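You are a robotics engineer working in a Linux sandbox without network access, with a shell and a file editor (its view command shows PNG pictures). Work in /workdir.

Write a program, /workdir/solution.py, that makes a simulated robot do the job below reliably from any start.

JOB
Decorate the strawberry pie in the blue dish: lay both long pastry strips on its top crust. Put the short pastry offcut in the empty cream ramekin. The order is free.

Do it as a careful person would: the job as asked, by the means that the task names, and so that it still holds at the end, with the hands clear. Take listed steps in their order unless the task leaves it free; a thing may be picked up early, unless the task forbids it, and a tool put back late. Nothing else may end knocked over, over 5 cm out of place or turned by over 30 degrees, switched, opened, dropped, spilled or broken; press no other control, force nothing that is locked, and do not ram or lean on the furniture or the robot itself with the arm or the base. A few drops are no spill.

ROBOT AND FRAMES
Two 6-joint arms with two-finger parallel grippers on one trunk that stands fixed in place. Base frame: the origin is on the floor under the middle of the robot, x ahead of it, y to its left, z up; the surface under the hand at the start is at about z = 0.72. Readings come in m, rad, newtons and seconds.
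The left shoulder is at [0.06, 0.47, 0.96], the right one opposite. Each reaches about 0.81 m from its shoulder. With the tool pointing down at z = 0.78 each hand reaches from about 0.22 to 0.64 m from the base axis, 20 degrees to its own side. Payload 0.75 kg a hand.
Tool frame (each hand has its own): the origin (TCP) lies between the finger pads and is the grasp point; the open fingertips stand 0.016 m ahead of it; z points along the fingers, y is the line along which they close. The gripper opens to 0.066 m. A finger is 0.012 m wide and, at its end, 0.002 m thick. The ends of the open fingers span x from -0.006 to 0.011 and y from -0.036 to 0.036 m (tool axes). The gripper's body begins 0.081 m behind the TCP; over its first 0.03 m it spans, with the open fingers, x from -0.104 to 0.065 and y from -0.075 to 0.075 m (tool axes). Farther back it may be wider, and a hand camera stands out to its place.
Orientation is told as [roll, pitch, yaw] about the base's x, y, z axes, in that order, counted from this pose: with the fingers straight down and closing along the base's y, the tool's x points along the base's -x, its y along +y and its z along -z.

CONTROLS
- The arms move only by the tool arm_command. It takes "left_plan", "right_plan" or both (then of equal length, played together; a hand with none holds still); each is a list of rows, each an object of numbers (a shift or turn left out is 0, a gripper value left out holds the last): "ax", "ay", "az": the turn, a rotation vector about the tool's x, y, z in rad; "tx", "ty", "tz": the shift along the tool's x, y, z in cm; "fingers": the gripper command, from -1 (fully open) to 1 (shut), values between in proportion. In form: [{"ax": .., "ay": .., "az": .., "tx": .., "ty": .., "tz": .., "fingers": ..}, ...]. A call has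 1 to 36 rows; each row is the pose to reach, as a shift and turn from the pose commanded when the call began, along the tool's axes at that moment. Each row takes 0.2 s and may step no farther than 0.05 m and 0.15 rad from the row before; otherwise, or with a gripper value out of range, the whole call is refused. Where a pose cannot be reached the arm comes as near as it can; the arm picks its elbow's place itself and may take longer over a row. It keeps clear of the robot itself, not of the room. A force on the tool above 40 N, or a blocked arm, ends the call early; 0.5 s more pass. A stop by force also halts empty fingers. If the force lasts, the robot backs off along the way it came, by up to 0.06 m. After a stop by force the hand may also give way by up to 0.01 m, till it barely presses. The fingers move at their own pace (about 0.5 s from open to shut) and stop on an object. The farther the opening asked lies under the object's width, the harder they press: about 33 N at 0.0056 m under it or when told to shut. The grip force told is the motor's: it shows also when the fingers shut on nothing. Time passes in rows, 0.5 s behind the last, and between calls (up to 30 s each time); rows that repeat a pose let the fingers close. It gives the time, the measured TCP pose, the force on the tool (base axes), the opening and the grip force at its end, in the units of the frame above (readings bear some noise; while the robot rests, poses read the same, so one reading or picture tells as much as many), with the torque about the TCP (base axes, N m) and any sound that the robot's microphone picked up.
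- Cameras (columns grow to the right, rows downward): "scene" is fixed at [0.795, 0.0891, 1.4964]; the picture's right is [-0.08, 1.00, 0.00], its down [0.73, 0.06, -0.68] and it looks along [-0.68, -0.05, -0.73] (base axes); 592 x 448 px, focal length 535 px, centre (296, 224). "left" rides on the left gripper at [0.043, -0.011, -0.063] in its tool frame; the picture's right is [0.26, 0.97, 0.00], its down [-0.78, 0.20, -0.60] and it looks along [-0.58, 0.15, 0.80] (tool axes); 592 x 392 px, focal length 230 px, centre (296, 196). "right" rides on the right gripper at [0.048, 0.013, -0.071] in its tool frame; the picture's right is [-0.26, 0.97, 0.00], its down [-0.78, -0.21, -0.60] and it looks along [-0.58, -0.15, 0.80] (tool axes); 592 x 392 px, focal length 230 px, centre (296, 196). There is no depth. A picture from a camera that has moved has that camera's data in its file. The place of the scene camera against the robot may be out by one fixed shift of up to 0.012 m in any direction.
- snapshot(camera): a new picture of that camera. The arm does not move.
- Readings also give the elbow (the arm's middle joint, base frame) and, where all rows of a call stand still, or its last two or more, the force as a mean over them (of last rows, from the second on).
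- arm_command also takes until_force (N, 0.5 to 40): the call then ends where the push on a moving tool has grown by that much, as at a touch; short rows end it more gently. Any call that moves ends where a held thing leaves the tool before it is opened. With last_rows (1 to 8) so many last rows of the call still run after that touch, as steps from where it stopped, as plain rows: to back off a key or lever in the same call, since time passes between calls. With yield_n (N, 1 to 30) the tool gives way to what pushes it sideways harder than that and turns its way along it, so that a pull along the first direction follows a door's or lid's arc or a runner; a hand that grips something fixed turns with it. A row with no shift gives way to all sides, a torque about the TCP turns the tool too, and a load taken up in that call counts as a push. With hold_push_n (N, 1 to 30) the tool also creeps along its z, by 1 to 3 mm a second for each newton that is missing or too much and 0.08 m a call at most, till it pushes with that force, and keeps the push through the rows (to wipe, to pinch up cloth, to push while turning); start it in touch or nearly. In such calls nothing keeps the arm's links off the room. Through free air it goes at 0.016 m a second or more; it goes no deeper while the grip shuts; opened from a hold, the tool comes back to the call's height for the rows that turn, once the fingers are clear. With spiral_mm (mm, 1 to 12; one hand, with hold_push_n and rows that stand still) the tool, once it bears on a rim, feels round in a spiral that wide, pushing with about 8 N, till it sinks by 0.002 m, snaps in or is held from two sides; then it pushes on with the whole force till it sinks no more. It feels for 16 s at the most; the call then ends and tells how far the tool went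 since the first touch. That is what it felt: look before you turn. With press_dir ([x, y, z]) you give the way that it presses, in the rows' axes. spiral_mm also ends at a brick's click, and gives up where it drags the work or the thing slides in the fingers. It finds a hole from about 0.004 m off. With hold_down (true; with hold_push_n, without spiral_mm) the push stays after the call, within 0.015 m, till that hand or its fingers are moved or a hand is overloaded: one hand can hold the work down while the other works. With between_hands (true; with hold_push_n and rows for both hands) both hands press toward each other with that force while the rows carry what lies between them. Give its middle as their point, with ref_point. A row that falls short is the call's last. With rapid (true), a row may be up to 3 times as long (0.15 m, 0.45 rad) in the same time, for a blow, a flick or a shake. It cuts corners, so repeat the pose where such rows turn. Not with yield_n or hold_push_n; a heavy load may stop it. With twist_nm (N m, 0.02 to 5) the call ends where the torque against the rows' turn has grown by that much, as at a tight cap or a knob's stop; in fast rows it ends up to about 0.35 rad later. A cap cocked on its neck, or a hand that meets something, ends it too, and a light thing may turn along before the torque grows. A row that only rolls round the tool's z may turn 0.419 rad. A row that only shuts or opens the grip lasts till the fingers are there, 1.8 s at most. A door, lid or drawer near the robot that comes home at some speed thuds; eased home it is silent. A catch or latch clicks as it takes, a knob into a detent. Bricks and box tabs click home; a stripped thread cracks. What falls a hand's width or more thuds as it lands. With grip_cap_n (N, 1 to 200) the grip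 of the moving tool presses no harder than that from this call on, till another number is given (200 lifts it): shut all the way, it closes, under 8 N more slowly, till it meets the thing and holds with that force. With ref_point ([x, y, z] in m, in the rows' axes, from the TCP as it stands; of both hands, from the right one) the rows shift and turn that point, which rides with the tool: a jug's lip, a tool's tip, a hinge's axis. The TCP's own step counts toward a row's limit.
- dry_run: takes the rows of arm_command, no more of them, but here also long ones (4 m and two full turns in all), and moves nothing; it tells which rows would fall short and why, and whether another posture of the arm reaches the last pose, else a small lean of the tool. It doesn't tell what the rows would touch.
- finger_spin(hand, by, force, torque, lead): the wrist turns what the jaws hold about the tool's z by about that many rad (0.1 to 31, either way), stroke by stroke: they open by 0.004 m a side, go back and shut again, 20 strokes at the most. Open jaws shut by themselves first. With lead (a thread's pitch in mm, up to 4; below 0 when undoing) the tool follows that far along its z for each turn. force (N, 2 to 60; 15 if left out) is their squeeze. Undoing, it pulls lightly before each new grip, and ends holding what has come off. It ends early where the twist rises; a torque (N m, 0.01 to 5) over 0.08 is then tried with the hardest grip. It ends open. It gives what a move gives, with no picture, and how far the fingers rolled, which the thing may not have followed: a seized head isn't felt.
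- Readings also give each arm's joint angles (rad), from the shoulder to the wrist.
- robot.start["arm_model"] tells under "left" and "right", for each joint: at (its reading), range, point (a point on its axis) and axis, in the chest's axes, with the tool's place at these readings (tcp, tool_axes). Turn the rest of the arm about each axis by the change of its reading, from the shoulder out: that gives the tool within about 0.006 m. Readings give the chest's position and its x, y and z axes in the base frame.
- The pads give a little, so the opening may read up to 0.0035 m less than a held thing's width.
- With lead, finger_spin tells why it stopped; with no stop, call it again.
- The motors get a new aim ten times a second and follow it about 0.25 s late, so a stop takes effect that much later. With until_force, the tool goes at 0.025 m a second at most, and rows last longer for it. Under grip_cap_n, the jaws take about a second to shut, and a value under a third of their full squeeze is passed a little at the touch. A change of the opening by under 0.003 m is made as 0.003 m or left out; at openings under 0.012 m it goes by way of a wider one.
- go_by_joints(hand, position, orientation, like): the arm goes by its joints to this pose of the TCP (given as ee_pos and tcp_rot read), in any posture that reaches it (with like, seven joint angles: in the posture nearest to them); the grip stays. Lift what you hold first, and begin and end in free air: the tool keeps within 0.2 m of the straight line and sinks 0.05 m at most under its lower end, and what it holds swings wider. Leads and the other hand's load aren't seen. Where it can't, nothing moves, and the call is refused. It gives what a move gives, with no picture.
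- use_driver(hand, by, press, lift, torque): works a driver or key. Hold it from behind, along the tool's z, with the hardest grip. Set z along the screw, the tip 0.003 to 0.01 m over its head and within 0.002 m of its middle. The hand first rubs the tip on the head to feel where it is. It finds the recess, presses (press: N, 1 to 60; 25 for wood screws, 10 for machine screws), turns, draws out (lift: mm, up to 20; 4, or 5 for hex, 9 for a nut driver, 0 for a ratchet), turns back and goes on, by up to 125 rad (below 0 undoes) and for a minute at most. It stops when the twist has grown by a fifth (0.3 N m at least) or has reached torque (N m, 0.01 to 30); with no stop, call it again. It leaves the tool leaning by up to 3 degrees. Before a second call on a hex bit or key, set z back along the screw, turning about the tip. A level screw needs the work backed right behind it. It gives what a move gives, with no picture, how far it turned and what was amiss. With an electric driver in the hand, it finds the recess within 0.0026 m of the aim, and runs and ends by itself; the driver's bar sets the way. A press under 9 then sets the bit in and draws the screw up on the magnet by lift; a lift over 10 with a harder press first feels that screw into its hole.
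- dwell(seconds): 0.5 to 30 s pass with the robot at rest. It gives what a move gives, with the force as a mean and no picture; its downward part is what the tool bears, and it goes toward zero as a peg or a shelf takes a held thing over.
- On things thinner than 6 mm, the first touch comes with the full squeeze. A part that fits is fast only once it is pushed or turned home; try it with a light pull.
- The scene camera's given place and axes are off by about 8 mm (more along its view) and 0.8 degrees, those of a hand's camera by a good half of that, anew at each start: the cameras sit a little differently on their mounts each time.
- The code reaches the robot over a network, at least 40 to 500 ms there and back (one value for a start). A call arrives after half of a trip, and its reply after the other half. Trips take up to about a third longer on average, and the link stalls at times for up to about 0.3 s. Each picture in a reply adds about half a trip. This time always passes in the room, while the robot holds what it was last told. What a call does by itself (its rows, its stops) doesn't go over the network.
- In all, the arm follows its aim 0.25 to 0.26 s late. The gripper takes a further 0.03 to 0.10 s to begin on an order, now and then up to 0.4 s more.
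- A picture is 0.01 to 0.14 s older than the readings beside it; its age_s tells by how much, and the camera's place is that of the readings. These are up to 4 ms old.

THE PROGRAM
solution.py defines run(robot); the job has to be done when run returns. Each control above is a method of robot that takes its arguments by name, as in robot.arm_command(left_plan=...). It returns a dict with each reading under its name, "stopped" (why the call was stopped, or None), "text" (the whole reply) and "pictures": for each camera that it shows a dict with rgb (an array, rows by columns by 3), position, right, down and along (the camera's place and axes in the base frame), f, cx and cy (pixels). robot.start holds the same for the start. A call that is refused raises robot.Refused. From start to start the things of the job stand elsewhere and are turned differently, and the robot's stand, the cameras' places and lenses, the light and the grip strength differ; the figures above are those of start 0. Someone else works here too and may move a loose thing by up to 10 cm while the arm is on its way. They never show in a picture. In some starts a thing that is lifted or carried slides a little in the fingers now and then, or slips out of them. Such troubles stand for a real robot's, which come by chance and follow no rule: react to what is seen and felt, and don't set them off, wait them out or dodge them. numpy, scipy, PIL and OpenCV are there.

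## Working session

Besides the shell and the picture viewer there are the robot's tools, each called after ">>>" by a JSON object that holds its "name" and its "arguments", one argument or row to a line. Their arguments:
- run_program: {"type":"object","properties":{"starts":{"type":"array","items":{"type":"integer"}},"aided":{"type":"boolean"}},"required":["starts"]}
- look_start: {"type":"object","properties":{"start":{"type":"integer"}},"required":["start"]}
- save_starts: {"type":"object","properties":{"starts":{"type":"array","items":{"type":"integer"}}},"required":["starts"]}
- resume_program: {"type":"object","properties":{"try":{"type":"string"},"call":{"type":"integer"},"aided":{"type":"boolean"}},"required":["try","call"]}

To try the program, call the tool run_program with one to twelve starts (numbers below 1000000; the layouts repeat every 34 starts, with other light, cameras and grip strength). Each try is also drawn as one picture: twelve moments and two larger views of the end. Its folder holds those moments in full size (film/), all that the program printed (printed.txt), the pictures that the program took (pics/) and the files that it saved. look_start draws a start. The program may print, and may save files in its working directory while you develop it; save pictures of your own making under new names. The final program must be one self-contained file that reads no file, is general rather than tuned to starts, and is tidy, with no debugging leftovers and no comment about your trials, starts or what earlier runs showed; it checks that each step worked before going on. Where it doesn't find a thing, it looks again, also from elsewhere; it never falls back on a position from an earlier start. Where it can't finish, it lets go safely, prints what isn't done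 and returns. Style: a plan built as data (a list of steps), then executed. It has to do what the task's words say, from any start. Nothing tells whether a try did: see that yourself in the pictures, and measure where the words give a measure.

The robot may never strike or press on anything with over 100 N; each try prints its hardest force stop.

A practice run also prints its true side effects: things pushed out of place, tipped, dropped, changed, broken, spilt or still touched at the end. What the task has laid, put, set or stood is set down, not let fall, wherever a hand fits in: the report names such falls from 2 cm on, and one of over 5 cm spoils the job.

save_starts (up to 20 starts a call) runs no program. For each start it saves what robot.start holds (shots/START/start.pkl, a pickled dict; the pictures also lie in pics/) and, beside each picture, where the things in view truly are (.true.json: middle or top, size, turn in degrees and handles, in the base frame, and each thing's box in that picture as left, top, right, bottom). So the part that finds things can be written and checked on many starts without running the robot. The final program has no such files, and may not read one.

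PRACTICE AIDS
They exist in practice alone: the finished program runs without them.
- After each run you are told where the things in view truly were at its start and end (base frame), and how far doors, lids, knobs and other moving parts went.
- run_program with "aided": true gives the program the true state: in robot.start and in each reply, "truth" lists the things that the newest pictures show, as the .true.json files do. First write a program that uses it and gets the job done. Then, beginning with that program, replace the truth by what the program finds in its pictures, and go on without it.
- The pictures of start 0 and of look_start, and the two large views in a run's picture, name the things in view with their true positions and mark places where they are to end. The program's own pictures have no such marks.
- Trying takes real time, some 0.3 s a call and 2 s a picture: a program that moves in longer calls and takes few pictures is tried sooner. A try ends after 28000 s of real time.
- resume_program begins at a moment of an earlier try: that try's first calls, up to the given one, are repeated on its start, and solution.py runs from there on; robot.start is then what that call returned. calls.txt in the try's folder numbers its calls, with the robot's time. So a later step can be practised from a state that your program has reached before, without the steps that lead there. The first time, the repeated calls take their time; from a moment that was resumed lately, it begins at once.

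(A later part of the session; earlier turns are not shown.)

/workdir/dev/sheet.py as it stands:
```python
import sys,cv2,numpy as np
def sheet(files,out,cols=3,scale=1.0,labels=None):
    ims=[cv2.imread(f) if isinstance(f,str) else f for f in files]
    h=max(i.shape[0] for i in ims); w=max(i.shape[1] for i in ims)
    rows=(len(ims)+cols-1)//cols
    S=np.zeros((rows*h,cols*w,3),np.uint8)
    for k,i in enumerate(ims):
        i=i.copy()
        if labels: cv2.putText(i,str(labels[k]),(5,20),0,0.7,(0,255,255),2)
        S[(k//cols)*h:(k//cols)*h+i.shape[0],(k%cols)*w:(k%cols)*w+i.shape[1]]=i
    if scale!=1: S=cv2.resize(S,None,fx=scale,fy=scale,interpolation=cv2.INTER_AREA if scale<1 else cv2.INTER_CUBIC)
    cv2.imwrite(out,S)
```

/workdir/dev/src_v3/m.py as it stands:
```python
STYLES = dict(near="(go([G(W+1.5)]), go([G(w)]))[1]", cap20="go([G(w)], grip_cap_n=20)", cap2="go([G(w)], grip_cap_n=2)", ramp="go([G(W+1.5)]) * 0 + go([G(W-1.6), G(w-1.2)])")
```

```bash
cd /workdir && cat dev/src/c_job.py
```

```text
# ---------------------------------------------------------------------------------------- steps

GOALS = {"offcut": RAMEKIN, "strip": PIE}
WANTED = {"offcut": 1, "strip": 2}
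DELIVERY = ("pinch", "carry_to_goal", "lay_in_goal")
ROUNDS, SETBACKS_PER_PIECE, RELEASE_TRIES = 14, 4, 3
# Where the left hand looks for what the scene camera does not show; the right hand mirrors it.
LOOKOUTS = np.array([[0.28, 0.14, TABLE + 0.2], [0.28, 0.42, TABLE + 0.2], [0.45, 0.2, TABLE + 0.2]])
HOVER_HEIGHTS = (0.11, 0.04)
APPROACH_OPENING = 0.026
PINCH_OFFSET = 0.005
UNLOAD = 0.005
SQUEEZE = 0.25  # of the pastry's width; a harder pinch frays it and makes it cling
LANES = (0.03, -0.03, 0.0, 0.06, -0.06)  # beside the middle of the pie, one for each strip set down
SWAY_HEIGHTS = (0.035, 0.05)
# A hanging strip is drawn out flat as it comes down: (distance from its place, height).
LAYING_PATH = ((0.02, 0.048), (0.004, 0.028), (0.0, 0.016))
UPRIGHT = Stance(0.0, 0.0)


@dataclass(frozen=True)
class Step:
    """One entry of the plan: a method of Job, the hand, and the piece as it lies or is to lie."""
    action: str
    hand: str
    piece: Piece


@dataclass(frozen=True)
class Load:
    """What a hand holds: the piece and the scene as they were, and how far off its middle it is pinched."""
    piece: Piece
    scene: View
    offset: float


class Job:
    def __init__(self, robot):
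        self.robot = robot
        self.arms = {hand: Arm(robot, hand) for hand in SHOULDERS}
        self.scene = View(robot.start["pictures"]["scene"])
        self.vessels = {}
        self.loose = []
        self.laid = dict.fromkeys(WANTED, 0)
        self.setbacks = dict.fromkeys(WANTED, 0)
        self.lanes = list(LANES)
        self.lane_heading = None

    # ---- surveying

    def look_at_scene(self):
        self.scene = View(self.robot.snapshot(camera="scene")["pictures"]["scene"])
        return self.scene

    def take_in(self, view, area, least_score):
        """Add to the map what a view shows within an area and the map still lacks."""
        for vessel in {PIE, RAMEKIN} - set(self.vessels):
            xy = find_vessel(view, vessel, area, least_score)
            if xy is not None:
                self.vessels[vessel] = xy
        taken = [(xy, vessel.radius + 0.01) for vessel, xy in self.vessels.items()]
        taken += [(piece.xy, 0.055) for piece in self.loose]
        self.loose += [piece for piece in find_pieces(view, area, 0.001)
                       if piece.clear and all(distance(piece.xy, xy) > radius for xy, radius in taken)]

    def map_is_complete(self):
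        missing = sum(WANTED.values()) - sum(self.laid.values())
        return missing == 0 or len(self.vessels) == 2 and len(self.loose) >= missing

    def survey(self):
        """Map the vessels and the loose pastry; the hands look about if something is missing."""
        for arm in self.arms.values():
            arm.travel(arm.home, UPRIGHT, opening=FULL_OPENING)
        self.vessels, self.loose = {}, []
        self.take_in(self.look_at_scene(), WORK_AREA, 0.45)
        for lookout in LOOKOUTS:
            for hand, arm in self.arms.items():
                if not self.map_is_complete():
                    self.clear_way_for(hand)
                    arm.travel(lookout * np.sign(SHOULDERS[hand]), UPRIGHT)
                    self.take_in(arm.look(), around(arm.tip[:2] + [0.1, 0], 0.24), 0.6)
        self.name_pieces()

    def name_pieces(self):
        """Tell the offcut from the strips, and take back the count of any piece that lies loose."""
        self.loose = sorted(self.loose, key=lambda piece: piece.area)[-sum(WANTED.values()):]
        if self.loose:
            signs = (self.loose[0].small, not self.laid["offcut"], len(self.loose) > WANTED["strip"] - self.laid["strip"])
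            kinds = ["offcut"] * int(sum(signs) >= 2) + ["strip"] * WANTED["strip"]
            self.loose = [replace(piece, kind=kind) for piece, kind in zip(self.loose, kinds)]
        for kind, wanted in WANTED.items():
            self.laid[kind] = min(self.laid[kind], wanted - sum(piece.kind == kind for piece in self.loose))

    # ---- planning

    def plan(self):
        pieces = [piece for piece in self.loose if self.setbacks[piece.kind] < SETBACKS_PER_PIECE * WANTED[piece.kind]]
        return [step for piece in sorted(pieces, key=lambda piece: self.setbacks[piece.kind]) for step in self.route(piece)]

    def route(self, piece):
        """Return the easiest steps that take a piece to its goal, or none if there is no way."""
        goal = GOALS[piece.kind]
        if goal not in self.vessels:
            return []
        taking = {hand: gripping_stance(hand, piece, self.vessels).strain for hand in self.arms}
        laying = {hand: best_stance(hand, at_height(self.vessels[goal], goal.floor), self.vessels).strain
                  for hand in self.arms}
        hand = min(self.arms, key=lambda hand: taking[hand] + laying[hand])
        if np.isfinite(taking[hand] + laying[hand]):
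            return [Step(action, hand, piece) for action in DELIVERY]
        giver, taker = min(taking, key=taking.get), min(laying, key=laying.get)
        passed = self.passing_place(piece, giver, taker) if np.isfinite(taking[giver] + laying[taker]) else None
        if passed is None:
            return []
        return [Step("pinch", giver, piece), Step("carry_across", giver, passed), Step("lay_on_table", giver, passed),
                *(Step(action, taker, passed) for action in DELIVERY)]

    def passing_place(self, piece, giver, taker):
        """Find how to lay a piece on the bare table so that both hands reach it."""
        spots = find_bare_table(self.scene, piece.xy, 0.004)
        farther = np.maximum(*(distance(spots, shoulder[:2]) for shoulder in SHOULDERS.values()))
        options = [replace(piece, xy=xy, angle=angle)
                   for xy in spots[np.argsort(farther)[:120:6]] for angle in HEADINGS[:len(HEADINGS) // 2]]
        costs = [self.laying_stance(giver, option).strain + gripping_stance(taker, option, self.vessels).strain
                 for option in options]
        return options[np.argmin(costs)] if np.isfinite(costs).any() else None

    def laying_stance(self, hand, piece):
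        return best_stance(hand, at_height(piece.xy, TABLE), self.vessels, [piece.angle, piece.angle + np.pi])

    # ---- acting

    def execute(self, step):
        try:
            self.clear_way_for(step.hand)
            getattr(self, step.action)(self.arms[step.hand], step.piece)
        except Setback:
            self.setbacks[step.piece.kind] += 1
            raise

    def clear_way_for(self, hand):
        for other, arm in self.arms.items():
            if other != hand and distance(arm.tip, PARKING[other]) > 0.03:
                arm.travel(PARKING[other], UPRIGHT)

    def put_back_loads(self):
        for arm in self.arms.values():
            if arm.load:
                self.lay_on_table(arm, arm.load.piece)

    # ---- taking a piece

    def see_piece(self, view, piece, within):
        """Find a piece again: one of its size within that distance, or else any right at its place."""
        def unlike(other):
            return other.small != (piece.kind == "offcut")

        found = [other for other in find_pieces(view, around(piece.xy, within + 0.06), 0.0007)
                 if distance(other.xy, piece.xy) < (min(within, 0.035) if unlike(other) or not other.clear else within)]
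        best = min(found, key=lambda other: distance(other.xy, piece.xy) + 0.1 * unlike(other), default=None)
        return best and replace(best, kind=piece.kind)

    def hover_over_piece(self, arm, piece):
        """Come down over a piece by stages, finding it anew each time; return it and the last view."""
        stage = 0
        for _ in range(7):
            stance = gripping_stance(arm.hand, piece, self.vessels)
            if not np.isfinite(stance.strain):
                raise Setback(f"the {piece.kind} is out of the {arm.hand} hand's reach")
            height = HOVER_HEIGHTS[stage]
            tip = at_height(piece.xy - (height * np.tan(stance.lean) + 0.01) * direction(stance.heading), TABLE + height)
            if stage == 0 or abs(stance.heading - arm.stance.heading) > 0.6:
                arm.travel(tip, stance, opening=APPROACH_OPENING)
            else:
                arm.move(tip, stance, 0.006)
            view = arm.look()
            if stage == 0 and RAMEKIN in self.vessels:
                self.see_vessel(view, RAMEKIN, least_score=0.6)  # the gripper's body has to stay clear of it
            seen = self.see_piece(view, piece, 0.145)
            if seen is None and stage == 0:
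                break
            steady = seen is not None and distance(seen.xy, piece.xy) < (0.025 if stage else 0.06)
            piece = seen or piece
            if steady and stage:
                return piece, view
            stage = int(steady)
        raise Setback(f"the {piece.kind} is not where it was")

    def pinch(self, arm, piece):
        """Pinch a piece across its width, a little tighter for a leaning hand and after a setback."""
        piece, offset, width = self.straddle(arm, piece)
        slant = min(abs(arm.stance.lean - LEVEL_LEAN) / 0.15, 1.0)
        extra = 0.0015 * slant + 0.0005 * min(self.setbacks[piece.kind], 2)
        scene = self.look_at_scene()
        arm.squeeze(max(width * (1 - SQUEEZE) - extra, 0.005))
        arm.load = Load(piece, scene, offset)

    def straddle(self, arm, piece):
        """Stand the fingers on the table on both sides of a piece.

        Returns the piece as last seen, how far ahead of its middle they stand, and its width there.
        """
        piece, view = self.hover_over_piece(arm, piece)
        ahead = direction(arm.stance.heading)
        offset = 0.0
        if piece.kind == "strip":
            # Just off the middle, so that one end hangs lower, and away from the gap under it.
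            offsets = spread(0.016, 0.001)
            offset = -np.copysign(PINCH_OFFSET, offsets[room_from_gaps(view, piece.xy + offsets[:, None] * ahead).argmin()])
        spot = piece.xy + (offset + 0.005 * np.sin(arm.stance.lean)) * ahead
        arm.move(at_height(spot, TABLE + 0.016), within=0.005, pace=0.015)
        close_up = self.see_piece(arm.look(level=False), piece, 0.02) or piece
        spot, width = close_up.section(spot, arm.stance.heading)
        if not arm.lower(spot, TABLE - 0.012) or arm.tip[2] > TABLE + 0.012:
            raise Setback("the fingers did not come to rest on the table")
        arm.command(UNLOAD * UP)  # only takes the weight off the fingers, as the joints are soft
        return piece, offset, width

    # ---- carrying it

    def carry_to_goal(self, arm, piece):
        vessel = GOALS[piece.kind]
        xy, stance = self.place_in(arm, vessel)
        self.carry(arm, at_height(xy - 3 * arm.load.offset * direction(stance.heading), vessel.hover), stance)

    def carry_across(self, arm, piece):
        self.carry(arm, at_height(piece.xy, BARE_TABLE.hover), self.laying_stance(arm.hand, piece))

    def carry(self, arm, tip, stance):
        """Carry the load to a place, and see that it has come along."""
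        piece = arm.load.piece
        arm.swing(tip, stance)
        left_behind = any(other.clear and distance(other.xy, piece.xy) < 0.05
                          for other in find_pieces(self.look_at_scene(), around(piece.xy, 0.11), 0.001))
        if left_behind and self.is_empty(arm):
            raise Setback(f"the {piece.kind} did not come up")

    def is_empty(self, arm):
        """Check that the fingers are empty, low over the bare table where the load lay."""
        piece = arm.load.piece
        stance = gripping_stance(arm.hand, piece, self.vessels)
        arm.travel(at_height(piece.xy, BARE_TABLE.hover), stance, opening=0.02 if arm.opening > 0.025 else None)
        if arm.has_pastry():
            return False
        arm.load = None
        return True

    # ---- laying it down

    def see_vessel(self, view, vessel, least_score=0.45):
        """Find a vessel again near its last place; tell if it was there."""
        xy = find_vessel(view, vessel, around(self.vessels[vessel], 0.14), least_score)
        if xy is not None:
            self.vessels[vessel] = xy
        return xy is not None

    def line_up(self, arm, vessel):
        """Close in by sight on the place in a vessel that the next piece gets, and return that place."""
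        for _ in range(10):
            low = arm.tip[2] < vessel.rim + 0.025
            from_hand = self.see_vessel(arm.look(level=vessel is RAMEKIN and not low), vessel)
            if not from_hand and not self.see_vessel(self.look_at_scene(), vessel) and arm.tip[2] > TRAVEL_HEIGHT - 0.015:
                raise Setback(f"the {vessel.name} is not where it was")
            xy, stance = self.place_in(arm, vessel)
            off = distance(xy, arm.tip[:2])
            if not from_hand:
                arm.travel(at_height(xy, TRAVEL_HEIGHT), stance)
            elif off > 0.06:
                arm.travel(at_height(xy, vessel.hover), stance)
            elif vessel is PIE or low and off < 0.01:
                return xy
            else:
                arm.move(at_height(xy, vessel.rim + 0.014), stance, 0.006, 0.025)
        raise Setback(f"the {arm.hand} hand did not get over the {vessel.name}")

    def place_in(self, arm, vessel):
        """Return the place and the stance for the next piece; the strips lie side by side."""
        xy, headings = self.vessels[vessel], HEADINGS
        if vessel is PIE:
            if self.lane_heading is None:
                self.lane_heading = self.easiest_stance(arm, at_height(xy, vessel.floor), headings).heading
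            xy = xy + self.lanes[0] * direction(self.lane_heading + np.pi / 2)
            headings = self.lane_heading + np.array([0, np.pi])
        return xy, self.easiest_stance(arm, at_height(xy, vessel.floor), headings)

    def easiest_stance(self, arm, tip, headings):
        stance = best_stance(arm.hand, tip, self.vessels, headings, (wrap(headings - arm.stance.heading) / 1.5) ** 2)
        if not np.isfinite(stance.strain):
            raise Setback(f"the {arm.hand} hand does not reach {np.round(tip, 2)}")
        return stance

    def lay_in_goal(self, arm, piece):
        """Set the load down in its goal till it leaves the fingers, and see that it lies there."""
        vessel, before = GOALS[piece.kind], arm.load.scene
        for _ in range(RELEASE_TRIES):
            xy = self.line_up(arm, vessel)
            self.set_down(arm, xy, vessel)
            arrived = vessel is RAMEKIN and shows_in_ramekin(arm.look(level=False), xy)
            if self.is_empty(arm):
                break
        else:
            raise Setback(f"the {piece.kind} clings to the fingers")
        if vessel is PIE:
            self.lanes.append(self.lanes.pop(0))
            arrived = shows_on_pie(before, self.look_at_scene(), xy)
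        if not arrived:
            raise Setback(f"the {piece.kind} does not show at the {vessel.name}")
        self.laid[piece.kind] += 1

    def lay_on_table(self, arm, piece):
        """Lay the load on the middle of a slat, as near as can be to how the piece is to lie."""
        arm.load = replace(arm.load, piece=piece)
        for _ in range(RELEASE_TRIES):
            if distance(arm.tip[:2], piece.xy) > 0.05 or arm.tip[2] < BARE_TABLE.hover - 0.02:
                arm.travel(at_height(piece.xy, BARE_TABLE.hover), self.laying_stance(arm.hand, piece))
            places = cells_of(around(piece.xy, 0.028), 0.002).reshape(-1, 2)
            xy = places[(room_from_gaps(arm.look(), places) - 0.2 * distance(places, piece.xy)).argmax()]
            self.set_down(arm, xy, BARE_TABLE)
            if self.is_empty(arm):
                return
        raise Setback(f"the {piece.kind} clings to the fingers")

    def set_down(self, arm, xy, vessel):
        """Lower the load till it lies on a vessel's floor or on the table, and work free of it."""
        floor = vessel.floor
        ahead, offset = direction(arm.stance.heading), arm.load.offset
        spot = xy + offset * ahead
        if offset:
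            first, *others = [at_height(spot - np.sign(offset) * back * ahead, floor + height) for back, height in LAYING_PATH]
            arm.move(first, within=0.006, pace=0.02)
            for waypoint in others:
                arm.command(waypoint - arm.tip, pace=0.006)
        elif vessel is BARE_TABLE:
            arm.move(at_height(spot, floor + 0.03), within=0.006, pace=0.02)
        arm.lower(spot, floor + 0.006 + 0.005 * abs(np.sin(arm.stance.lean)))
        if arm.tip[2] > floor + 0.025:
            raise Setback("the fingers were held up on their way down")
        arm.set_opening(vessel.release)
        for height in SWAY_HEIGHTS:
            arm.move(at_height(spot, max(floor + height, vessel.rim + 0.012)), within=0.005, pace=0.01)
            arm.sway(vessel.sway)

    def report(self):
        for kind, wanted in WANTED.items():
            if self.laid[kind] < wanted:
                print(f"Not done: {wanted - self.laid[kind]} of {wanted} {kind}(s) not placed at the {GOALS[kind].name}.")


def run(robot):
    job = Job(robot)
    for rounds_left in reversed(range(ROUNDS + 1)):
        try:
            job.put_back_loads()
            job.survey()
            plan = job.plan() if rounds_left else []
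            if not plan:
                break
            for step in plan:
                job.execute(step)
        except (Setback, robot.Refused) as setback:
            print(f"Setback: {setback}.")
    job.report()
```

```bash
cd /workdir && cat dev/src/probe.py dev/src/z_dev.py dev/lg.py && ls runs | tail -8 && cat dev/src/w13.py dev/src/m.py dev/xs.py
```

```text
# ---- development probes
def _state(arm, kind=None):
    r = arm.robot.snapshot(camera=arm.hand)
    T = [t for t in r.get("truth", []) if t["name"] in ("pastry strip", "pastry offcut")]
    if not T: return "?"
    t = min(T, key=lambda t: distance(t["centre"], arm.tip)); c = np.array(t["corners"])
    d = distance(t["centre"][:2], arm.tip[:2])
    if d > 0.07: return "gone"
    return ("H" if t["top_z"] > arm.tip[2] - 0.012 else "f") + f"{distance(c[:, None], c).max()*1000:.0f}"
def _wrap(cls, name, after=None, before=None):
    f = getattr(cls, name)
    def g(*a, **k):
        if before: before(*a)
        r = f(*a, **k)
        if after: after(r, *a)
        return r
    g.__name__ = name; setattr(cls, name, g)
_say = lambda *a: print(*a, end=" ")
_AIDED = lambda arm: "truth" in arm.robot.start
_wrap(Job, "straddle", lambda r, job, arm, p: _say(f"{p.kind[0]}{p.xy[0]*100:.0f}{arm.hand[0].upper()} l{np.degrees(arm.stance.lean):.0f} W{r[2]*1000:.1f}"))
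_t = [0]
_wrap(Arm, "squeeze", lambda r, arm, w: _say(f">{w*1000:.1f} {arm.reading['time']-_t[0]:.1f}s"), lambda arm, w: _t.__setitem__(0, arm.reading["time"]))
_wrap(Arm, "has_pastry", lambda r, arm: _say("y" if r else "n"))
_wrap(Job, "set_down", before=lambda job, arm, xy, v: _say(">" + v.name[0], _state(arm) if _AIDED(arm) else ""))
_wrap(Job, "lay_in_goal", lambda r, job, arm, p: print("ok"))
_n = [0]
def _pre(arm, r):
    _n[0] += 1
    if _AIDED(arm) and _n[0] % 2: _n[1:] = [_state(arm)]; _say(_n[1])
def _post(_, arm, r):
    if _AIDED(arm) and _n[1][0] == "H": _n[1] = _state(arm); _say("~" + _n[1])
_wrap(Arm, "sway", _post, _pre)


# ---- development recorder
import pickle as _pickle, time as _time, traceback as _tb
np.set_printoptions(precision=4, suppress=True)
class _Rec:
    def __init__(s, r): s.r = r; s.start = r.start; s.Refused = r.Refused; s.log = [("start", None, r.start)]
    def __getattr__(s, n):
        def f(**k):
            r = getattr(s.r, n)(**k)
            tag = "/".join(fr.name for fr in _tb.extract_stack()[:-1] if fr.name not in ("<module>", "run", "execute", "f", "command", "look"))
            s.log.append((n, dict(k, tag=tag), r))
            if r.get("stopped") and "left the tool" not in r["stopped"]: print("  STOP", len(s.log) - 1, tag.split("/")[-3:], r["stopped"])
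            return r
        return f
_run = run
def run(robot):
    rec = _Rec(robot); t = _time.time()
    try: _run(rec)
    finally:
        print("calls", len(rec.log), "real", round(_time.time() - t)); _pickle.dump(rec.log, open("log.pkl", "wb"))
import sys,pickle,cv2,numpy as np
sys.path.insert(0,'/workdir/dev')
from sheet import sheet
np.set_printoptions(precision=4,suppress=True,linewidth=190)
def log(run): return pickle.load(open(f'/workdir/runs/{run}/log.pkl','rb'))
def short(k): return '/'.join(k['tag'].split('/')[-2:])
def pics(run,a=0,b=10000): return [(i,short(k),list(r['pictures'].values())[0]) for i,(n,k,r) in enumerate(log(run)) if n=='snapshot' and a<=i<=b]
if __name__=='__main__':
    run,mode=sys.argv[1:3]; a,b=(int(sys.argv[3]),int(sys.argv[4])) if len(sys.argv)>3 else (0,10000)
    if mode in('pics','crop'):
        P=pics(run,a,b); f=(lambda im:im) if mode=='pics' else (lambda im:im[0:260,166:426])
        sheet([f(p['rgb'])[...,::-1] for i,t,p in P],'/workdir/dev/view/a.png',4 if mode=='pics' else 7,0.7 if mode=='pics' else 1,[f'{i} {t.split("/")[-1]}' for i,t,p in P])
    else:
        for i,(n,k,r) in enumerate(log(run)):
            if not(a<=i<=b) or i==0: continue
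            if n=='snapshot':
                if mode in('truth','all'):
                    for t in r.get('truth',[]):
                        if 'corners' in t and 'pastry' in t['name']:
                            c=np.array(t['corners']); print(i,short(k),t['name'][7:],t['centre'],'top',t['top_z'],'sides',np.round(np.linalg.norm(c-np.roll(c,1,0),axis=1)*1000)[:2])
                elif mode=='calls': print(i,'snap')
            elif mode in('calls','all'):
                h='left' if 'left_plan' in k else 'right'; row=k[h+'_plan'][-1]
                print(i,short(k),h[0],len(k[h+'_plan']),np.round([row.get(a,0)*10 for a in ('tx','ty','tz')],1),'t',r['time'],r[h+'_ee_pos'],'F',r[h+'_wrist_force'],r[h+'_gripper_width'],r['stopped'] or '')
045_start61
045_start9
046_start2
046_start39
046_start46
046_start56
046_start61
046_start9


def run(robot):
    job = Job(robot); job.take_in(job.scene, WORK_AREA, 0.45); job.name_pieces(); arm = job.arms["left"]; job.clear_way_for("left")
    G = lambda w, **k: dict(grip_row(w / 1000), **k)
    def go(rows, **k):
        t = arm.reading["time"]; arm.reading = robot.arm_command(left_plan=rows, **k); return arm.reading["time"] - t
    rng = np.random.default_rng(int(abs(robot.start["left_wrist_force"][0]) * 1e5) + SEED); out = []; styles = list(rng.permutation(len(STYLES)))
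    for name, piece in zip("AB", sorted([p for p in job.loose if p.kind == "strip"], key=lambda p: p.xy[0])):
        piece, view = job.hover_over_piece(arm, piece); ahead = direction(arm.stance.heading)
        for d in (0.003, -0.022, 0.026, 0.0145):
            style = STYLES[styles.pop()]
            spot, W = piece.section(piece.xy + d * ahead, arm.stance.heading); W *= 1000; w = W - 3.5
            arm.move(at_height(spot, TABLE + 0.014), within=0.004); arm.lower(spot, TABLE - 0.012); arm.command(UNLOAD * UP)
            pre, close = style
            eval(pre, dict(G=G, go=go, W=W, w=w)); lat = go([{}]) - 0.7
            t = eval(close, dict(G=G, go=go, W=W, w=w)) - lat; e = [arm.opening * 1000 - w]
            for _ in range(2): go([{}]); e.append(arm.opening * 1000 - w)
            z0 = arm.tip[2]; arm.command(0.008 * UP)
            for _ in range(8):
                if arm.tip[2] < z0 + 0.006: arm.command(0.004 * UP)
            T = [x for x in robot.snapshot(camera="left")["truth"] if x["name"] == "pastry strip"]
            top = min(T, key=lambda x: distance(x["centre"], arm.tip))["top_z"] - TABLE
            out.append(dict(style=style, name=name, d=d, t=t, e=e, lift=(arm.tip[2] - z0) * 1000, top=top * 1000, w=w))
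            arm.lower(spot, z0); go([G(26)], grip_cap_n=200); arm.command(0.025 * UP)
    _pickle.dump(out, open("out.pkl", "wb"))
SEED = 0
STYLES = [(f"go([G(W+{a})]) if abs(W+{a}-26) > 3.2 else (go([G(40)]), go([G(W+{a})]))", "go([G(w)])") for a in (2, 5, 8, 11, 14, 17, 20, 23)]
import sys,glob,pickle,re,numpy as np,collections
T=collections.defaultdict(dict); S=[]
for r in sys.argv[1].split(','):
  for d in sorted(glob.glob(f'/workdir/runs/{r}_start*')):
    try: O=pickle.load(open(d+'/out.pkl','rb'))
    except Exception: continue
    S.append(d[23:])
    for R in O:
        k=R.get('key') or int(re.search(r'W\+(\d+)',R['style'][0]).group(1))
        odd=max(abs(x-R['e'][-1]) for x in R['e'])>1
        T[k].setdefault(d[23:],[]).append(f"{R['name']}{R['t']:.1f}{'!' if odd else ''}{'' if R['top']-R['lift']>3 else 'X'}")
print('   ',*[s.ljust(7) for s in S])
for k in sorted(T): print(str(k).ljust(3),*[','.join(T[k].get(s,[])).ljust(7) for s in S])
```

```bash
cd /workdir && cat runs/045_start9/printed.txt && python3 dev/lg.py 045_start9 calls | awk '{print $1,$2}' | uniq -f1 | head -120 | tr '\n' ';'
```

```text
o38R l2 W13.9 >10.4 2.1s >r H37 H33 ~H52 ~H45 n ok
s45L l2 W17.4 >13.0 2.1s >p H51 f56 n ok
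s35L l2 W13.7 >10.2 2.5s n Setback: the strip did not come up.
s41R l2 W7.3 >5.0 2.2s >t H122 f57 n Setback: the strip is not where it was.
s30L l2 W8.4 >5.2 4.4s >p H51 f58 n ok
Setback: the strip is not where it was.
s30L l2 W10.9 >7.1 2.5s >p H68 f69 n ok
calls 277 real 540
1 move/play;2 snap;3 move/play;6 snap;7 move/play;8 snap;9 move/play;11 snap;12 lower/play;18 straddle/play;19 snap;20 squeeze/play;22 swing/play;23 snap;25 move/play;26 snap;28 lower/play;35 set_opening/play;36 move/play;38 snap;39 sway/play;40 snap;41 move/play;44 sway/play;45 snap;47 move/play;50 snap;51 move/play;57 snap;58 move/play;59 snap;60 move/play;61 snap;62 lower/play;67 straddle/play;68 snap;69 squeeze/play;71 swing/play;72 snap;75 move/play;77 set_down/play;79 lower/play;82 set_opening/play;83 move/play;85 snap;86 sway/play;88 move/play;91 snap;93 move/play;98 snap;99 move/play;101 snap;102 move/play;103 snap;104 lower/play;109 straddle/play;110 snap;111 squeeze/play;113 swing/play;114 snap;115 move/play;118 snap;119 has_pastry/play;120 snap;121 move/play;124 snap;125 move/play;129 snap;130 move/play;131 snap;132 move/play;134 snap;135 lower/play;142 straddle/play;143 snap;144 squeeze/play;146 swing/play;147 snap;150 move/play;151 set_down/play;153 lower/play;156 set_opening/play;157 move/play;159 snap;160 sway/play;161 move/play;162 sway/play;163 move/play;167 snap;168 has_pastry/play;169 snap;170 move/play;174 snap;175 move/play;179 snap;180 move/play;183 snap;184 move/play;186 snap;187 move/play;188 snap;189 move/play;191 snap;192 lower/play;197 straddle/play;198 snap;199 squeeze/play;202 swing/play;203 snap;206 move/play;208 set_down/play;210 lower/play;213 set_opening/play;214 move/play;216 snap;217 sway/play;218 move/play;219 sway/play;220 move/play;223 snap;
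```

```bash
cd /workdir && python3 dev/lg.py 045_start9 pics 22 58; python3 dev/lg.py 045_start9 all 22 58 | cut -c1-170
```

```text
22 swing/play r 8 [ 91.6 130.2 -82. ] t 22.6 [0.2772, -0.1915, 0.8126] F [8.6, 9.8, -6.1] 0.0098 
23 carry/look_at_scene offcut [0.272, -0.188, 0.799] top 0.801 sides [ 4. 32.]
23 carry/look_at_scene strip [0.349, 0.028, 0.722] top 0.724 sides [12. 71.]
23 carry/look_at_scene strip [0.449, 0.035, 0.722] top 0.724 sides [62. 14.]
24 lay_in_goal/line_up offcut [0.272, -0.188, 0.799] top 0.801 sides [ 4. 32.]
24 lay_in_goal/line_up strip [0.349, 0.028, 0.722] top 0.724 sides [12. 71.]
24 lay_in_goal/line_up strip [0.449, 0.035, 0.722] top 0.724 sides [62. 14.]
25 move/play r 8 [17.2 -4.3 19.4] t 25.4 [0.2794, -0.2081, 0.7968] F [5.9, 8.5, -2.9] 0.0098 
26 lay_in_goal/line_up offcut [0.275, -0.203, 0.784] top 0.787 sides [32.  5.]
26 lay_in_goal/line_up strip [0.349, 0.028, 0.722] top 0.724 sides [12. 71.]
26 lay_in_goal/line_up strip [0.449, 0.035, 0.722] top 0.724 sides [62. 14.]
27 <lambda>/_state offcut [0.275, -0.203, 0.784] top 0.787 sides [32.  5.]
27 <lambda>/_state strip [0.349, 0.028, 0.722] top 0.724 sides [12. 71.]
27 <lambda>/_state strip [0.449, 0.035, 0.722] top 0.724 sides [62. 14.]
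28 lower/play r 1 [ 0.5 -2.9 10. ] t 26.6 [0.2835, -0.2066, 0.7957] F [0.9, 2.2, 6.4] 0.0098 
29 lower/play r 1 [ 3.9 -2.  10. ] t 27.6 [0.2815, -0.2122, 0.7854] F [0.7, 0.4, 6.1] 0.0098 
30 lower/play r 1 [ 0.2  0.1 10. ] t 28.4 [0.2796, -0.2144, 0.7749] F [-4.2, -5.6, 4.8] 0.0098 
31 lower/play r 1 [-2.2  0.5 10. ] t 29.2 [0.2795, -0.2145, 0.7636] F [-5.3, -7.0, 5.7] 0.0098 
32 lower/play r 1 [-2.5  0.6  9.1] t 30.1 [0.2812, -0.2125, 0.7536] F [-5.6, -6.7, 6.3] 0.0098 
33 lower/play r 1 [-0.5  0.3  3.2] t 30.9 [0.2813, -0.2123, 0.7501] F [-5.3, -6.4, 5.9] 0.0098 
34 lower/play r 1 [-0.3  0.2  2. ] t 31.7 [0.2827, -0.2109, 0.7482] F [-5.8, -7.2, 4.4] 0.0098 
35 set_opening/play r 2 [0 0 0] t 33.0 [0.2825, -0.2104, 0.7482] F [-5.2, -5.6, 3.8] 0.0319 
36 move/play r 5 [  3.   -0.4 -43.8] t 34.6 [0.2794, -0.2145, 0.7813] F [0.9, 3.4, -9.3] 0.0319 
37 move/play r 2 [ -2.7   0.7 -11. ] t 35.6 [0.2819, -0.2129, 0.7919] F [-0.4, -0.8, -10.1] 0.0319 
38 _pre/_state offcut [0.262, -0.202, 0.759] top 0.778 sides [33.  4.]
38 _pre/_state strip [0.349, 0.028, 0.722] top 0.724 sides [12. 71.]
38 _pre/_state strip [0.449, 0.035, 0.722] top 0.724 sides [62. 14.]
39 sway/play r 29 [0 0 0] t 42.2 [0.2836, -0.2129, 0.7965] F [-1.3, -1.5, -3.7] 0.0319 
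40 _post/_state offcut [0.266, -0.2, 0.749] top 0.783 sides [24. 52.]
40 _post/_state strip [0.349, 0.028, 0.722] top 0.724 sides [12. 71.]
40 _post/_state strip [0.449, 0.035, 0.722] top 0.724 sides [62. 14.]
41 move/play r 1 [0.8 2.3 4.4] t 43.3 [0.282, -0.2096, 0.7968] F [2.0, 0.2, 1.7] 0.0319 
42 move/play r 1 [ 1.8 -1.3  4.7] t 44.1 [0.2825, -0.208, 0.7965] F [1.3, 1.8, 6.5] 0.0319 
43 move/play r 1 [ 3.2 -2.2  4.5] t 45.0 [0.2817, -0.2108, 0.7919] F [-3.2, -0.9, 3.3] 0.0319 
44 sway/play r 29 [0 0 0] t 51.4 [0.2813, -0.2168, 0.7887] F [-2.1, -3.6, 1.1] 0.0319 
45 _post/_state offcut [0.265, -0.202, 0.744] top 0.775 sides [24.  5.]
45 _post/_state strip [0.349, 0.028, 0.722] top 0.724 sides [12. 71.]
45 _post/_state strip [0.449, 0.035, 0.722] top 0.724 sides [62. 14.]
46 g/lay_in_goal offcut [0.265, -0.202, 0.744] top 0.775 sides [24.  5.]
46 g/lay_in_goal strip [0.349, 0.028, 0.722] top 0.724 sides [12. 71.]
46 g/lay_in_goal strip [0.449, 0.035, 0.722] top 0.724 sides [62. 14.]
47 move/play r 3 [  6.9  -0.3 -77.1] t 53.0 [0.275, -0.2188, 0.8561] F [0.3, -1.0, -9.8] 0.0319 
48 move/play r 8 [-175.3   41.5  -19.8] t 55.3 [0.3867, -0.072, 0.8805] F [-10.7, -14.8, -1.2] 0.0199 
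49 move/play r 3 [-0.5  6.2 74.3] t 56.6 [0.3841, -0.0721, 0.812] F [0.2, -1.6, 4.9] 0.0199 
50 g/has_pastry offcut [0.395, -0.064, 0.724] top 0.732 sides [93.  8.]
50 g/has_pastry strip [0.349, 0.028, 0.722] top 0.724 sides [12. 71.]
50 g/has_pastry strip [0.449, 0.035, 0.722] top 0.724 sides [62. 14.]
51 move/play r 2 [  3.6  -0.3 -54. ] t 57.9 [0.3781, -0.0776, 0.8406] F [-1.1, -0.9, -8.0] 0.0199 
52 move/play r 1 [ -0.5  -6.5 -25.7] t 58.7 [0.3842, -0.075, 0.8652] F [-0.4, -0.3, -8.0] 0.0199 
53 move/play r 13 [ 292.7  186.2 -110.6] t 62.0 [0.2762, -0.399, 0.9893] F [11.1, 3.6, 1.4] 0.0199 
54 move/play r 1 [ 3.1 -1.1  3.4] t 62.9 [0.272, -0.4007, 0.9895] F [5.5, 0.0, 0.7] 0.0199 
55 move/play l 14 [-178.2 -345.9  119.2] t 66.3 [0.4545, 0.0583, 0.8686] F [-19.2, 19.7, -1.6] 0.026 
56 move/play l 1 [-7.3 -3.1 22.6] t 67.1 [0.4508, 0.0497, 0.8473] F [-18.4, 18.7, 0.2] 0.026 
57 straddle/hover_over_piece offcut [0.395, -0.064, 0.724] top 0.732 sides [93.  8.]
57 straddle/hover_over_piece strip [0.349, 0.028, 0.722] top 0.724 sides [12. 71.]
57 straddle/hover_over_piece strip [0.449, 0.035, 0.722] top 0.724 sides [62. 14.]
58 move/play l 3 [-1.9  1.5 71.3] t 68.8 [0.4488, 0.043, 0.7752] F [-19.3, 19.5, 3.7] 0.026 
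```

View /workdir/dev/view/a.png

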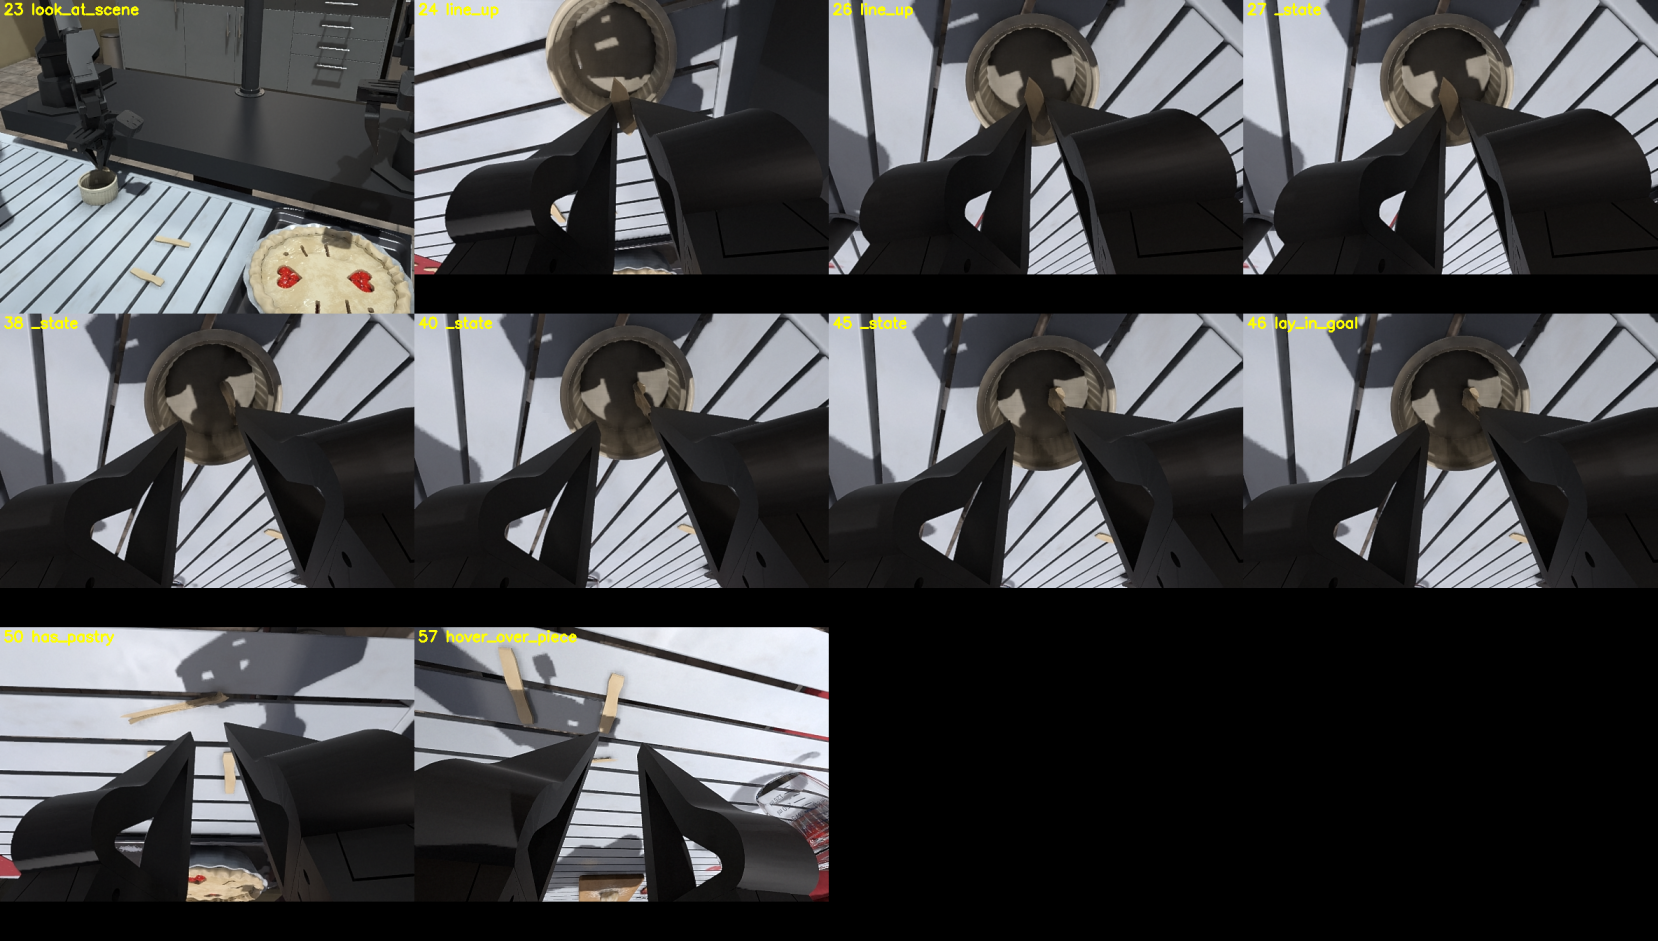

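```bash
cd /workdir/dev/src && cat x3.py x3a.py x2a.py x1a.py x4.py; for f in v1 v2 v3 v4 v5 v6 v7 v8; do echo "## $f"; cut -c1-220 $f.py; done
```

```text
# ---- bench: quick transfer
def _st(arm, kind, r=None):
    T = [t for t in (r or arm.robot.snapshot(camera=arm.hand))["truth"] if t["name"] == "pastry " + kind]
    if not T: return dict(held=False, L=0, top=0, c=np.zeros(3))
    t = min(T, key=lambda t: distance(t["centre"], arm.tip)); c = np.array(t["corners"])
    return dict(held=bool(t["top_z"] > arm.tip[2] - 0.012 and distance(t["centre"], arm.tip) < 0.06), L=distance(c[:, None], c).max() * 1000, top=t["top_z"], c=np.array(t["centre"]))
def along(points, pace):
    P = np.asarray(points); s = np.r_[0, np.cumsum(distance(P[1:], P[:-1]))]
    return np.stack([np.interp(np.linspace(0, s[-1], int(np.ceil(s[-1] / pace)) + 1)[1:], s, c) for c in P.T], axis=1)
def trial(job, arm, piece, R):
    global PINCH_OFFSET, UNLOAD
    PINCH_OFFSET, UNLOAD = R["off"] / 1000, R["un"] / 1000
    piece, offset, width = job.straddle(arm, piece)
    R.update(W=width * 1000, lean=round(np.degrees(arm.stance.lean)), res="miss")
    xy, stance = job.place_in(arm, PIE); ahead = direction(stance.heading); spot = xy + offset * ahead
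    w = width - R["sq"] / 1000
    start = arm.tip; here = start[:2]; top = TABLE + 0.125
    end = spot - np.sign(offset) * 0.02 * ahead; way = unit(end - here)
    P = [at_height(here, start[2] + h) for h in R["lift"]]
    P += list(along([P[-1], at_height(here + 0.02 * way, top - 0.015), at_height(here + 0.06 * way, top), at_height(end - 0.02 * way, top), at_height(end, PIE.floor + 0.045)], 0.046))
    P = np.array(P); s = np.clip(distance(P[:, :2], here) / distance(end, here), 0, 1)
    twist = arm.error @ turn_vector(arm.axes.T @ tool_axes(stance.heading, stance.lean))
    twist *= min(1, 0.13 / max(np.diff(s).max() * np.linalg.norm(twist), 1e-6))
    t0 = arm.reading["time"]; arm.play([grip_row(w)]); R["tc"] = arm.reading["time"] - t0; R["ws"] = [arm.opening * 1000 - w * 1000]
    for _ in range(R["wait"]): arm.play([{}]); R["ws"].append(arm.opening * 1000 - w * 1000)
    R["stop"] = 0; k0 = 0; s0 = 0
    while True:
        arm.play([arm.row(p - start, (k - s0) * twist) for p, k in zip(P[k0:], s[k0:])])
        if not arm.reading["stopped"]: break
        R["stop"] += 1; start = arm.tip; k0 = min(distance(P, start).argmin(), len(P) - 1); s0 = s[k0]
        if distance(P[k0], start) > 0.049: break
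    arm.stance = stance
    R["w1"] = R["w2"] = arm.opening * 1000; R["s1"] = s = _st(arm, piece.kind); R["err"] = (arm.tip - P[-1]) * 1000
    if not s["held"]:
        T = [t for t in arm.robot.snapshot(camera="scene")["truth"] if t["name"] == "pastry strip"]
        R["where"] = [(np.round(distance(t["centre"][:2], here) * 1000), np.round(distance(np.array(t["corners"])[:, None], t["corners"]).max() * 1000)) for t in T]
        return
    R["res"] = "slip"; arm.load = Load(piece, offset)
    R["hook"] = []; sway = Arm.sway
    def probe(a, reach):
        if not R["hook"]: R["hook"].append(_st(a, piece.kind))
        if R["hook"][-1]["held"]: sway(a, reach); R["hook"].append(_st(a, piece.kind))
    Arm.sway = probe
    try: job.set_down(arm, xy, PIE)
    finally: Arm.sway = sway
    R["up"] = (R["hook"][-1]["top"] - PIE.floor) * 1000; R["res"] = "stuck" if R["hook"][-1]["held"] else "ok" if R["up"] > 0 else "drop"
    job.lanes.pop(0)
def run(robot):
    job = Job(robot); job.take_in(job.scene, WORK_AREA, 0.45); job.name_pieces(); out = []
    rng = np.random.default_rng(int(abs(robot.start["left_ee_pos"][0]) * 1e4 + abs(robot.start["left_wrist_force"][0]) * 1e5) + SEED)
    strips = sorted([p for p in job.loose if p.kind == "strip"], key=lambda p: p.xy[0])
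    for name, piece in zip("AB", strips):
        hand = job.route(piece)[0].hand; arm = job.arms[hand]
        R = dict(draw(lambda *a: a[rng.integers(len(a))], name), name=name); out.append(R)
        try:
            job.clear_way_for(hand); trial(job, arm, piece, R)
            arm.rise(CARRY_HEIGHT)
        except Setback as e: print("##", name, "SETBACK", e); R["res"] = "setback"
        if R["res"] == "stuck": break
    _pickle.dump(out, open("out.pkl", "wb"))
SEED = 1
def draw(c, name):
    return dict(off=5, un=5, sq=c(3.5, 4.5) if name == "B" else c(3, 4), wait=2, lift=(0.015, 0.04, 0.075))
SEED = 1; NAMES = "AB"
def draw(c, name):
    return dict(off=1, sq=(3 if name == "A" else 4, 4), h=c(16, 24), path=((0.008, 0.036), (0.002, 0.022), (0.0, 0.014)))
SEED = 1; NAMES = "oAB"
def draw(c, name):
    R = dict(off=c(5, 16), un=c(0, 5), sq=c((4.5, 0), (3, 3.3), (6.5, 0)), pace=c(10, 20))
    R["peel"] = [(0, .032), (.01, .047), (.022, .06), (.027, .075), (.027, .092)] if R["off"] == 5 else [(0, .032), (.015, .052), (.035, .07), (.045, .087), (.045, .105)]
    R["path"] = ((0.02, 0.048), (0.004, 0.028), (0.0, 0.016)) if R["off"] == 5 else ((0.042, 0.064), (0.016, 0.034), (0.0, 0.014))
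    if name == "o": R["lean"] = c(2, 22, 38)
    return R


def run(robot):
    arm = Arm.__new__(Arm); arm.robot, arm.hand, arm.reading, arm.error = robot, "left", robot.start, np.eye(3)
    def st():
        r = robot.snapshot(camera="left"); T = [t for t in r["truth"] if t["name"] == "pastry strip"]
        t = min(T, key=lambda t: distance(t["centre"], arm.tip)); c = np.array(t["corners"])
        print(f"z{(arm.tip[2]-z0)*1000:.0f} top{(t['top_z']-TABLE)*1000:.1f} L{distance(c[:, None], c).max()*1000:.0f}", end=" | ")
    z0 = arm.tip[2]
    G = lambda w: grip_row(w / 1000)
    R = lambda z, w=None, a=0, s=0: arm.row(z / 1000 * UP + arm.read_axes @ [a / 1000, s / 1000, 0], opening=w and w / 1000)
    for rows in eval(VARIANT):
        arm.play(rows); st()
## v1

SEED = 1; KINDS = ("strip", "offcut")
def variant(rng, piece, stance):
    return dict(lean=round(np.degrees(stance.lean)), w=float(rng.choice([6.5, 7.5] if piece.kind == "strip" else [5, 6])))
def trial(arm, piece, V, state):
    out = []
    arm.lower(piece.xy, TABLE - 0.01); arm.command(-0.002 * UP); z0 = arm.tip[2]
    arm.command(0.008 * UP)
    arm.set_opening(V["w"] / 1000); out.append("z0 %.1f w%.1f " % (z0 * 1000 - 720, arm.opening * 1000) + state())
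    arm.command(0.07 * UP, pace=0.008); out.append("up%.0f " % (arm.tip[2] * 1000 - 720) + state())
    side = 0.1 * direction(arm.stance.heading + np.pi / 2) * np.sign(direction(arm.stance.heading + np.pi / 2)[0] * -1)
    arm.command(np.r_[side, 0], pace=0.02, rest=5); arm.command(np.r_[-side, 0], pace=0.02, rest=5); out.append("w%.1f " % (arm.opening * 1000) + state())
    arm.move(at_height(piece.xy, TABLE + 0.02), within=0.006, pace=0.01); arm.lower(piece.xy, z0 + 0.004)
    arm.set_opening(0.024); out.append("open " + state())
    arm.command(0.06 * UP, pace=0.01); out.append("up%.0f " % (arm.tip[2] * 1000 - 720) + state())
    return out
## v2

SEED = 2; KINDS = ("strip", "offcut")
def variant(rng, piece, stance):
    if piece.kind == "strip": return dict(lean=round(np.degrees(stance.lean)), w=7.0, o=lambda g: g + 13 if g < 0 else g - 13)
    side = int(rng.choice([-1, 1]))
    return dict(lean=round(np.degrees(stance.lean)), w=6.0, o=lambda g: g + 9 * side)
def trial(arm, piece, V, state):
    out = []; ahead = direction(arm.stance.heading); spot = piece.xy + (V["o"] / 1000 + 0.005 * np.sin(arm.stance.lean)) * ahead
    arm.lower(spot, TABLE - 0.01); arm.command(-0.002 * UP); z0 = arm.tip[2]
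    arm.command(0.008 * UP)
    arm.set_opening(V["w"] / 1000); out.append("z0 %.1f d%.1f w%.1f " % (z0 * 1000 - 720, (arm.tip[:2] - spot) @ ahead * 1000, arm.opening * 1000) + state())
    arm.move(at_height(spot, TABLE + 0.06), within=0.02, pace=0.01); out.append("up%.0f " % (arm.tip[2] * 1000 - 720) + state())
    side = 0.1 * direction(arm.stance.heading + np.pi / 2) * np.sign(direction(arm.stance.heading + np.pi / 2)[0] * -1)
    arm.command(np.r_[side, 0], pace=0.02, rest=2); arm.command(np.r_[-side, 0], pace=0.02, rest=2); out.append("w%.1f " % (arm.opening * 1000) + state())
    if piece.kind == "strip":
        arm.move(at_height(spot - np.sign(V["o"]) * 0.03 * ahead, TABLE + 0.042), within=0.006, pace=0.01)
        arm.command(at_height(spot, TABLE + 0.01) - arm.tip, pace=0.005)
    else:
        arm.move(at_height(spot, TABLE + 0.02), within=0.006, pace=0.01)
    arm.lower(arm.tip[:2], z0 + 0.004)
    arm.set_opening(0.024); out.append("open " + state())
    arm.command(0.06 * UP, pace=0.01); out.append("up%.0f " % (arm.tip[2] * 1000 - 720) + state())
    return out
## v3

SEED = 3; KINDS = ("strip", "offcut")
def draw(V, kind, gap):
    V.hover = 0.0006; V.drop = 0.007; side = -np.sign(gap) or 1
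    if kind == "offcut":
        V.share = 0.58; o = gap + V.rng.choice([0, 0.005]); V.name = "o%.0f" % (o * 1000 - gap * 1000); V.drop = 0.008
        return o
    V.share = 0.55; k = V.rng.integers(4); V.name = "ABCD"[k]
    if k == 0: V.path = [(0, 0.048), (0, 0.02)]; return gap + side * 0.010
    if k == 1: V.path = [(0.02, 0.048), (0.004, 0.028), (0, 0.018)]; return gap + side * 0.013
    V.drop = 0.005
    if k == 2: V.path = [(0.052, 0.062), (0.025, 0.032), (0, 0.010)]; return gap - side * 0.009
    V.path = [(0.048, 0.058), (0.022, 0.03), (0, 0.010)]; return side * 0.014
## v4

SEED = 4; KINDS = ("strip",)
def draw(V, kind, gap):
    V.drop = 0.005; side = -np.sign(gap) or 1
    V.share = 0.0065; k = V.rng.integers(4); V.name = "CDDE"[k]
    if k == 0: V.path = [(0.052, 0.065), (0.025, 0.034), (0, 0.010)]; return gap - side * 0.009
    V.path = [(0.048, 0.06), (0.022, 0.03), (0, 0.010)]; return side * (0.014 if k < 3 else 0.011)
## v5

SEED = 5; KINDS = ("strip", "offcut"); Variant.on_table = True; Variant.quiet = ()
def draw(V, kind, gap):
    V.drop = 0.008; side = -np.sign(gap) or 1
    V.slow = int(V.rng.choice([0, 2])); V.release = int(V.rng.integers(2)); V.share = 0.56 if V.piece == "A" else 0.37
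    V.name = "slow%d rel%d" % (V.slow, V.release)
    if kind == "offcut": V.path = [(0, 0.025)]; return gap
    V.path = [(0.02, 0.048), (0.004, 0.028), (0, 0.018)]; return gap + side * 0.013
## v6

SEED = 6; KINDS = ("strip", "offcut"); Variant.quiet = ("at", "up")
def draw(V, kind, gap):
    V.drop = 0.006; side = -np.sign(gap) or 1
    V.share = 0.46 if V.piece == "A" else 0.38
    if kind == "offcut": V.name = "-"; return gap
    k = V.rng.integers(3); V.name = "P%d" % (k + 1)
    if k == 0: V.path = [(0.02, 0.048), (0.004, 0.028), (0, 0.016)]; return side * 0.005
    if k == 1: V.path = [(0.02, 0.046), (-0.01, 0.022), (0.002, 0.012)]; return side * 0.005
    V.path = [(0.032, 0.05), (0.0, 0.022), (0, 0.012)]; return side * 0.008
## v7

SEED = 7; KINDS = ("offcut",); Variant.on_table = True; Variant.quiet = ("at",)
def draw(V, kind, gap):
    V.slow = int(V.rng.choice([1, 2])); V.share = 0.38; V.name = "slow%d" % V.slow
    return gap
def _t(s, arm, spot, table):
    arm.command(rest=6); s.note(arm, "hang"); arm.lower(spot, table + 0.006); s.note(arm, "down"); arm.set_opening(0.032)
    arm.move(at_height(arm.tip[:2], table + 0.035), pace=0.01); s.note(arm, "end")
Variant.table_trial = _t
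## v8

SEED = 8; KINDS = ("offcut",); Variant.quiet = ("at",)
def draw(V, kind, gap):
    V.slow = 2; V.share = 0.35; V.name = "-"; V.drop = 0.006
    return gap
def _free(s, arm, spot, floor):
    def stuck():
        arm.move(at_height(spot, floor + 0.05), within=0.008, pace=0.015); r = arm.robot.snapshot(camera=arm.hand)
        t = [t for t in r["truth"] if t["name"] == "pastry offcut"]
        return bool(t) and t[0]["top_z"] > arm.tip[2] - 0.01, "(%.0f)" % (distance(np.array(t[0]["corners"]), np.roll(t[0]["corners"], 1, 0)).max() * 1000) if t else ""
    def down(h): arm.move(at_height(spot, floor + 0.02), within=0.005, pace=0.01, opening=0.012); arm.lower(spot, floor + h)
    def rows(R, **k): arm.reading = arm.robot.arm_command(**{arm.hand + "_plan": R}, **k)
    F = lambda w: float(1 - 2 * w / FULL_OPENING)
    arm.set_opening(0.0105); st, L = stuck(); out = ["start" + L]
    for m in s.rng.permutation(["flutter", "press", "slide", "twist", "shake", "wait"]).tolist():
        if not st: break
        if m == "flutter": down(0.005); rows([dict(fingers=F(w)) for w in [0.032, 0.032, 0.011, 0.011] * 3 + [0.032]])
        if m == "press": down(-0.008); arm.set_opening(0.032)
        if m == "slide": down(0.005); rows([dict(tx=x) for x in (1, 2, 2, 1, 0, -1, -2, -2, -1, 0)]); arm.set_opening(0.032)
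        if m == "twist": down(0.005); arm.set_opening(0.028); rows([dict(az=a) for a in (0.4, 0.8, 0.8, 0.4, 0, -0.4, -0.8, -0.8, -0.4, 0)])
        if m == "shake": arm.move(at_height(spot, floor + 0.04), within=0.005, opening=0.02); rows([dict(tz=z) for z in (-3, -3, 2, 2, -3, -3, 2, 2, -3, -3, 2, 2, 0)], rapid=True)
        if m == "wait": arm.command(rest=30)
        st, L = stuck(); out.append(m + L + ("-" if st else "+"))
    print("##", s.out[1], " ".join(out)); arm.load = None
Variant.free = _free
```

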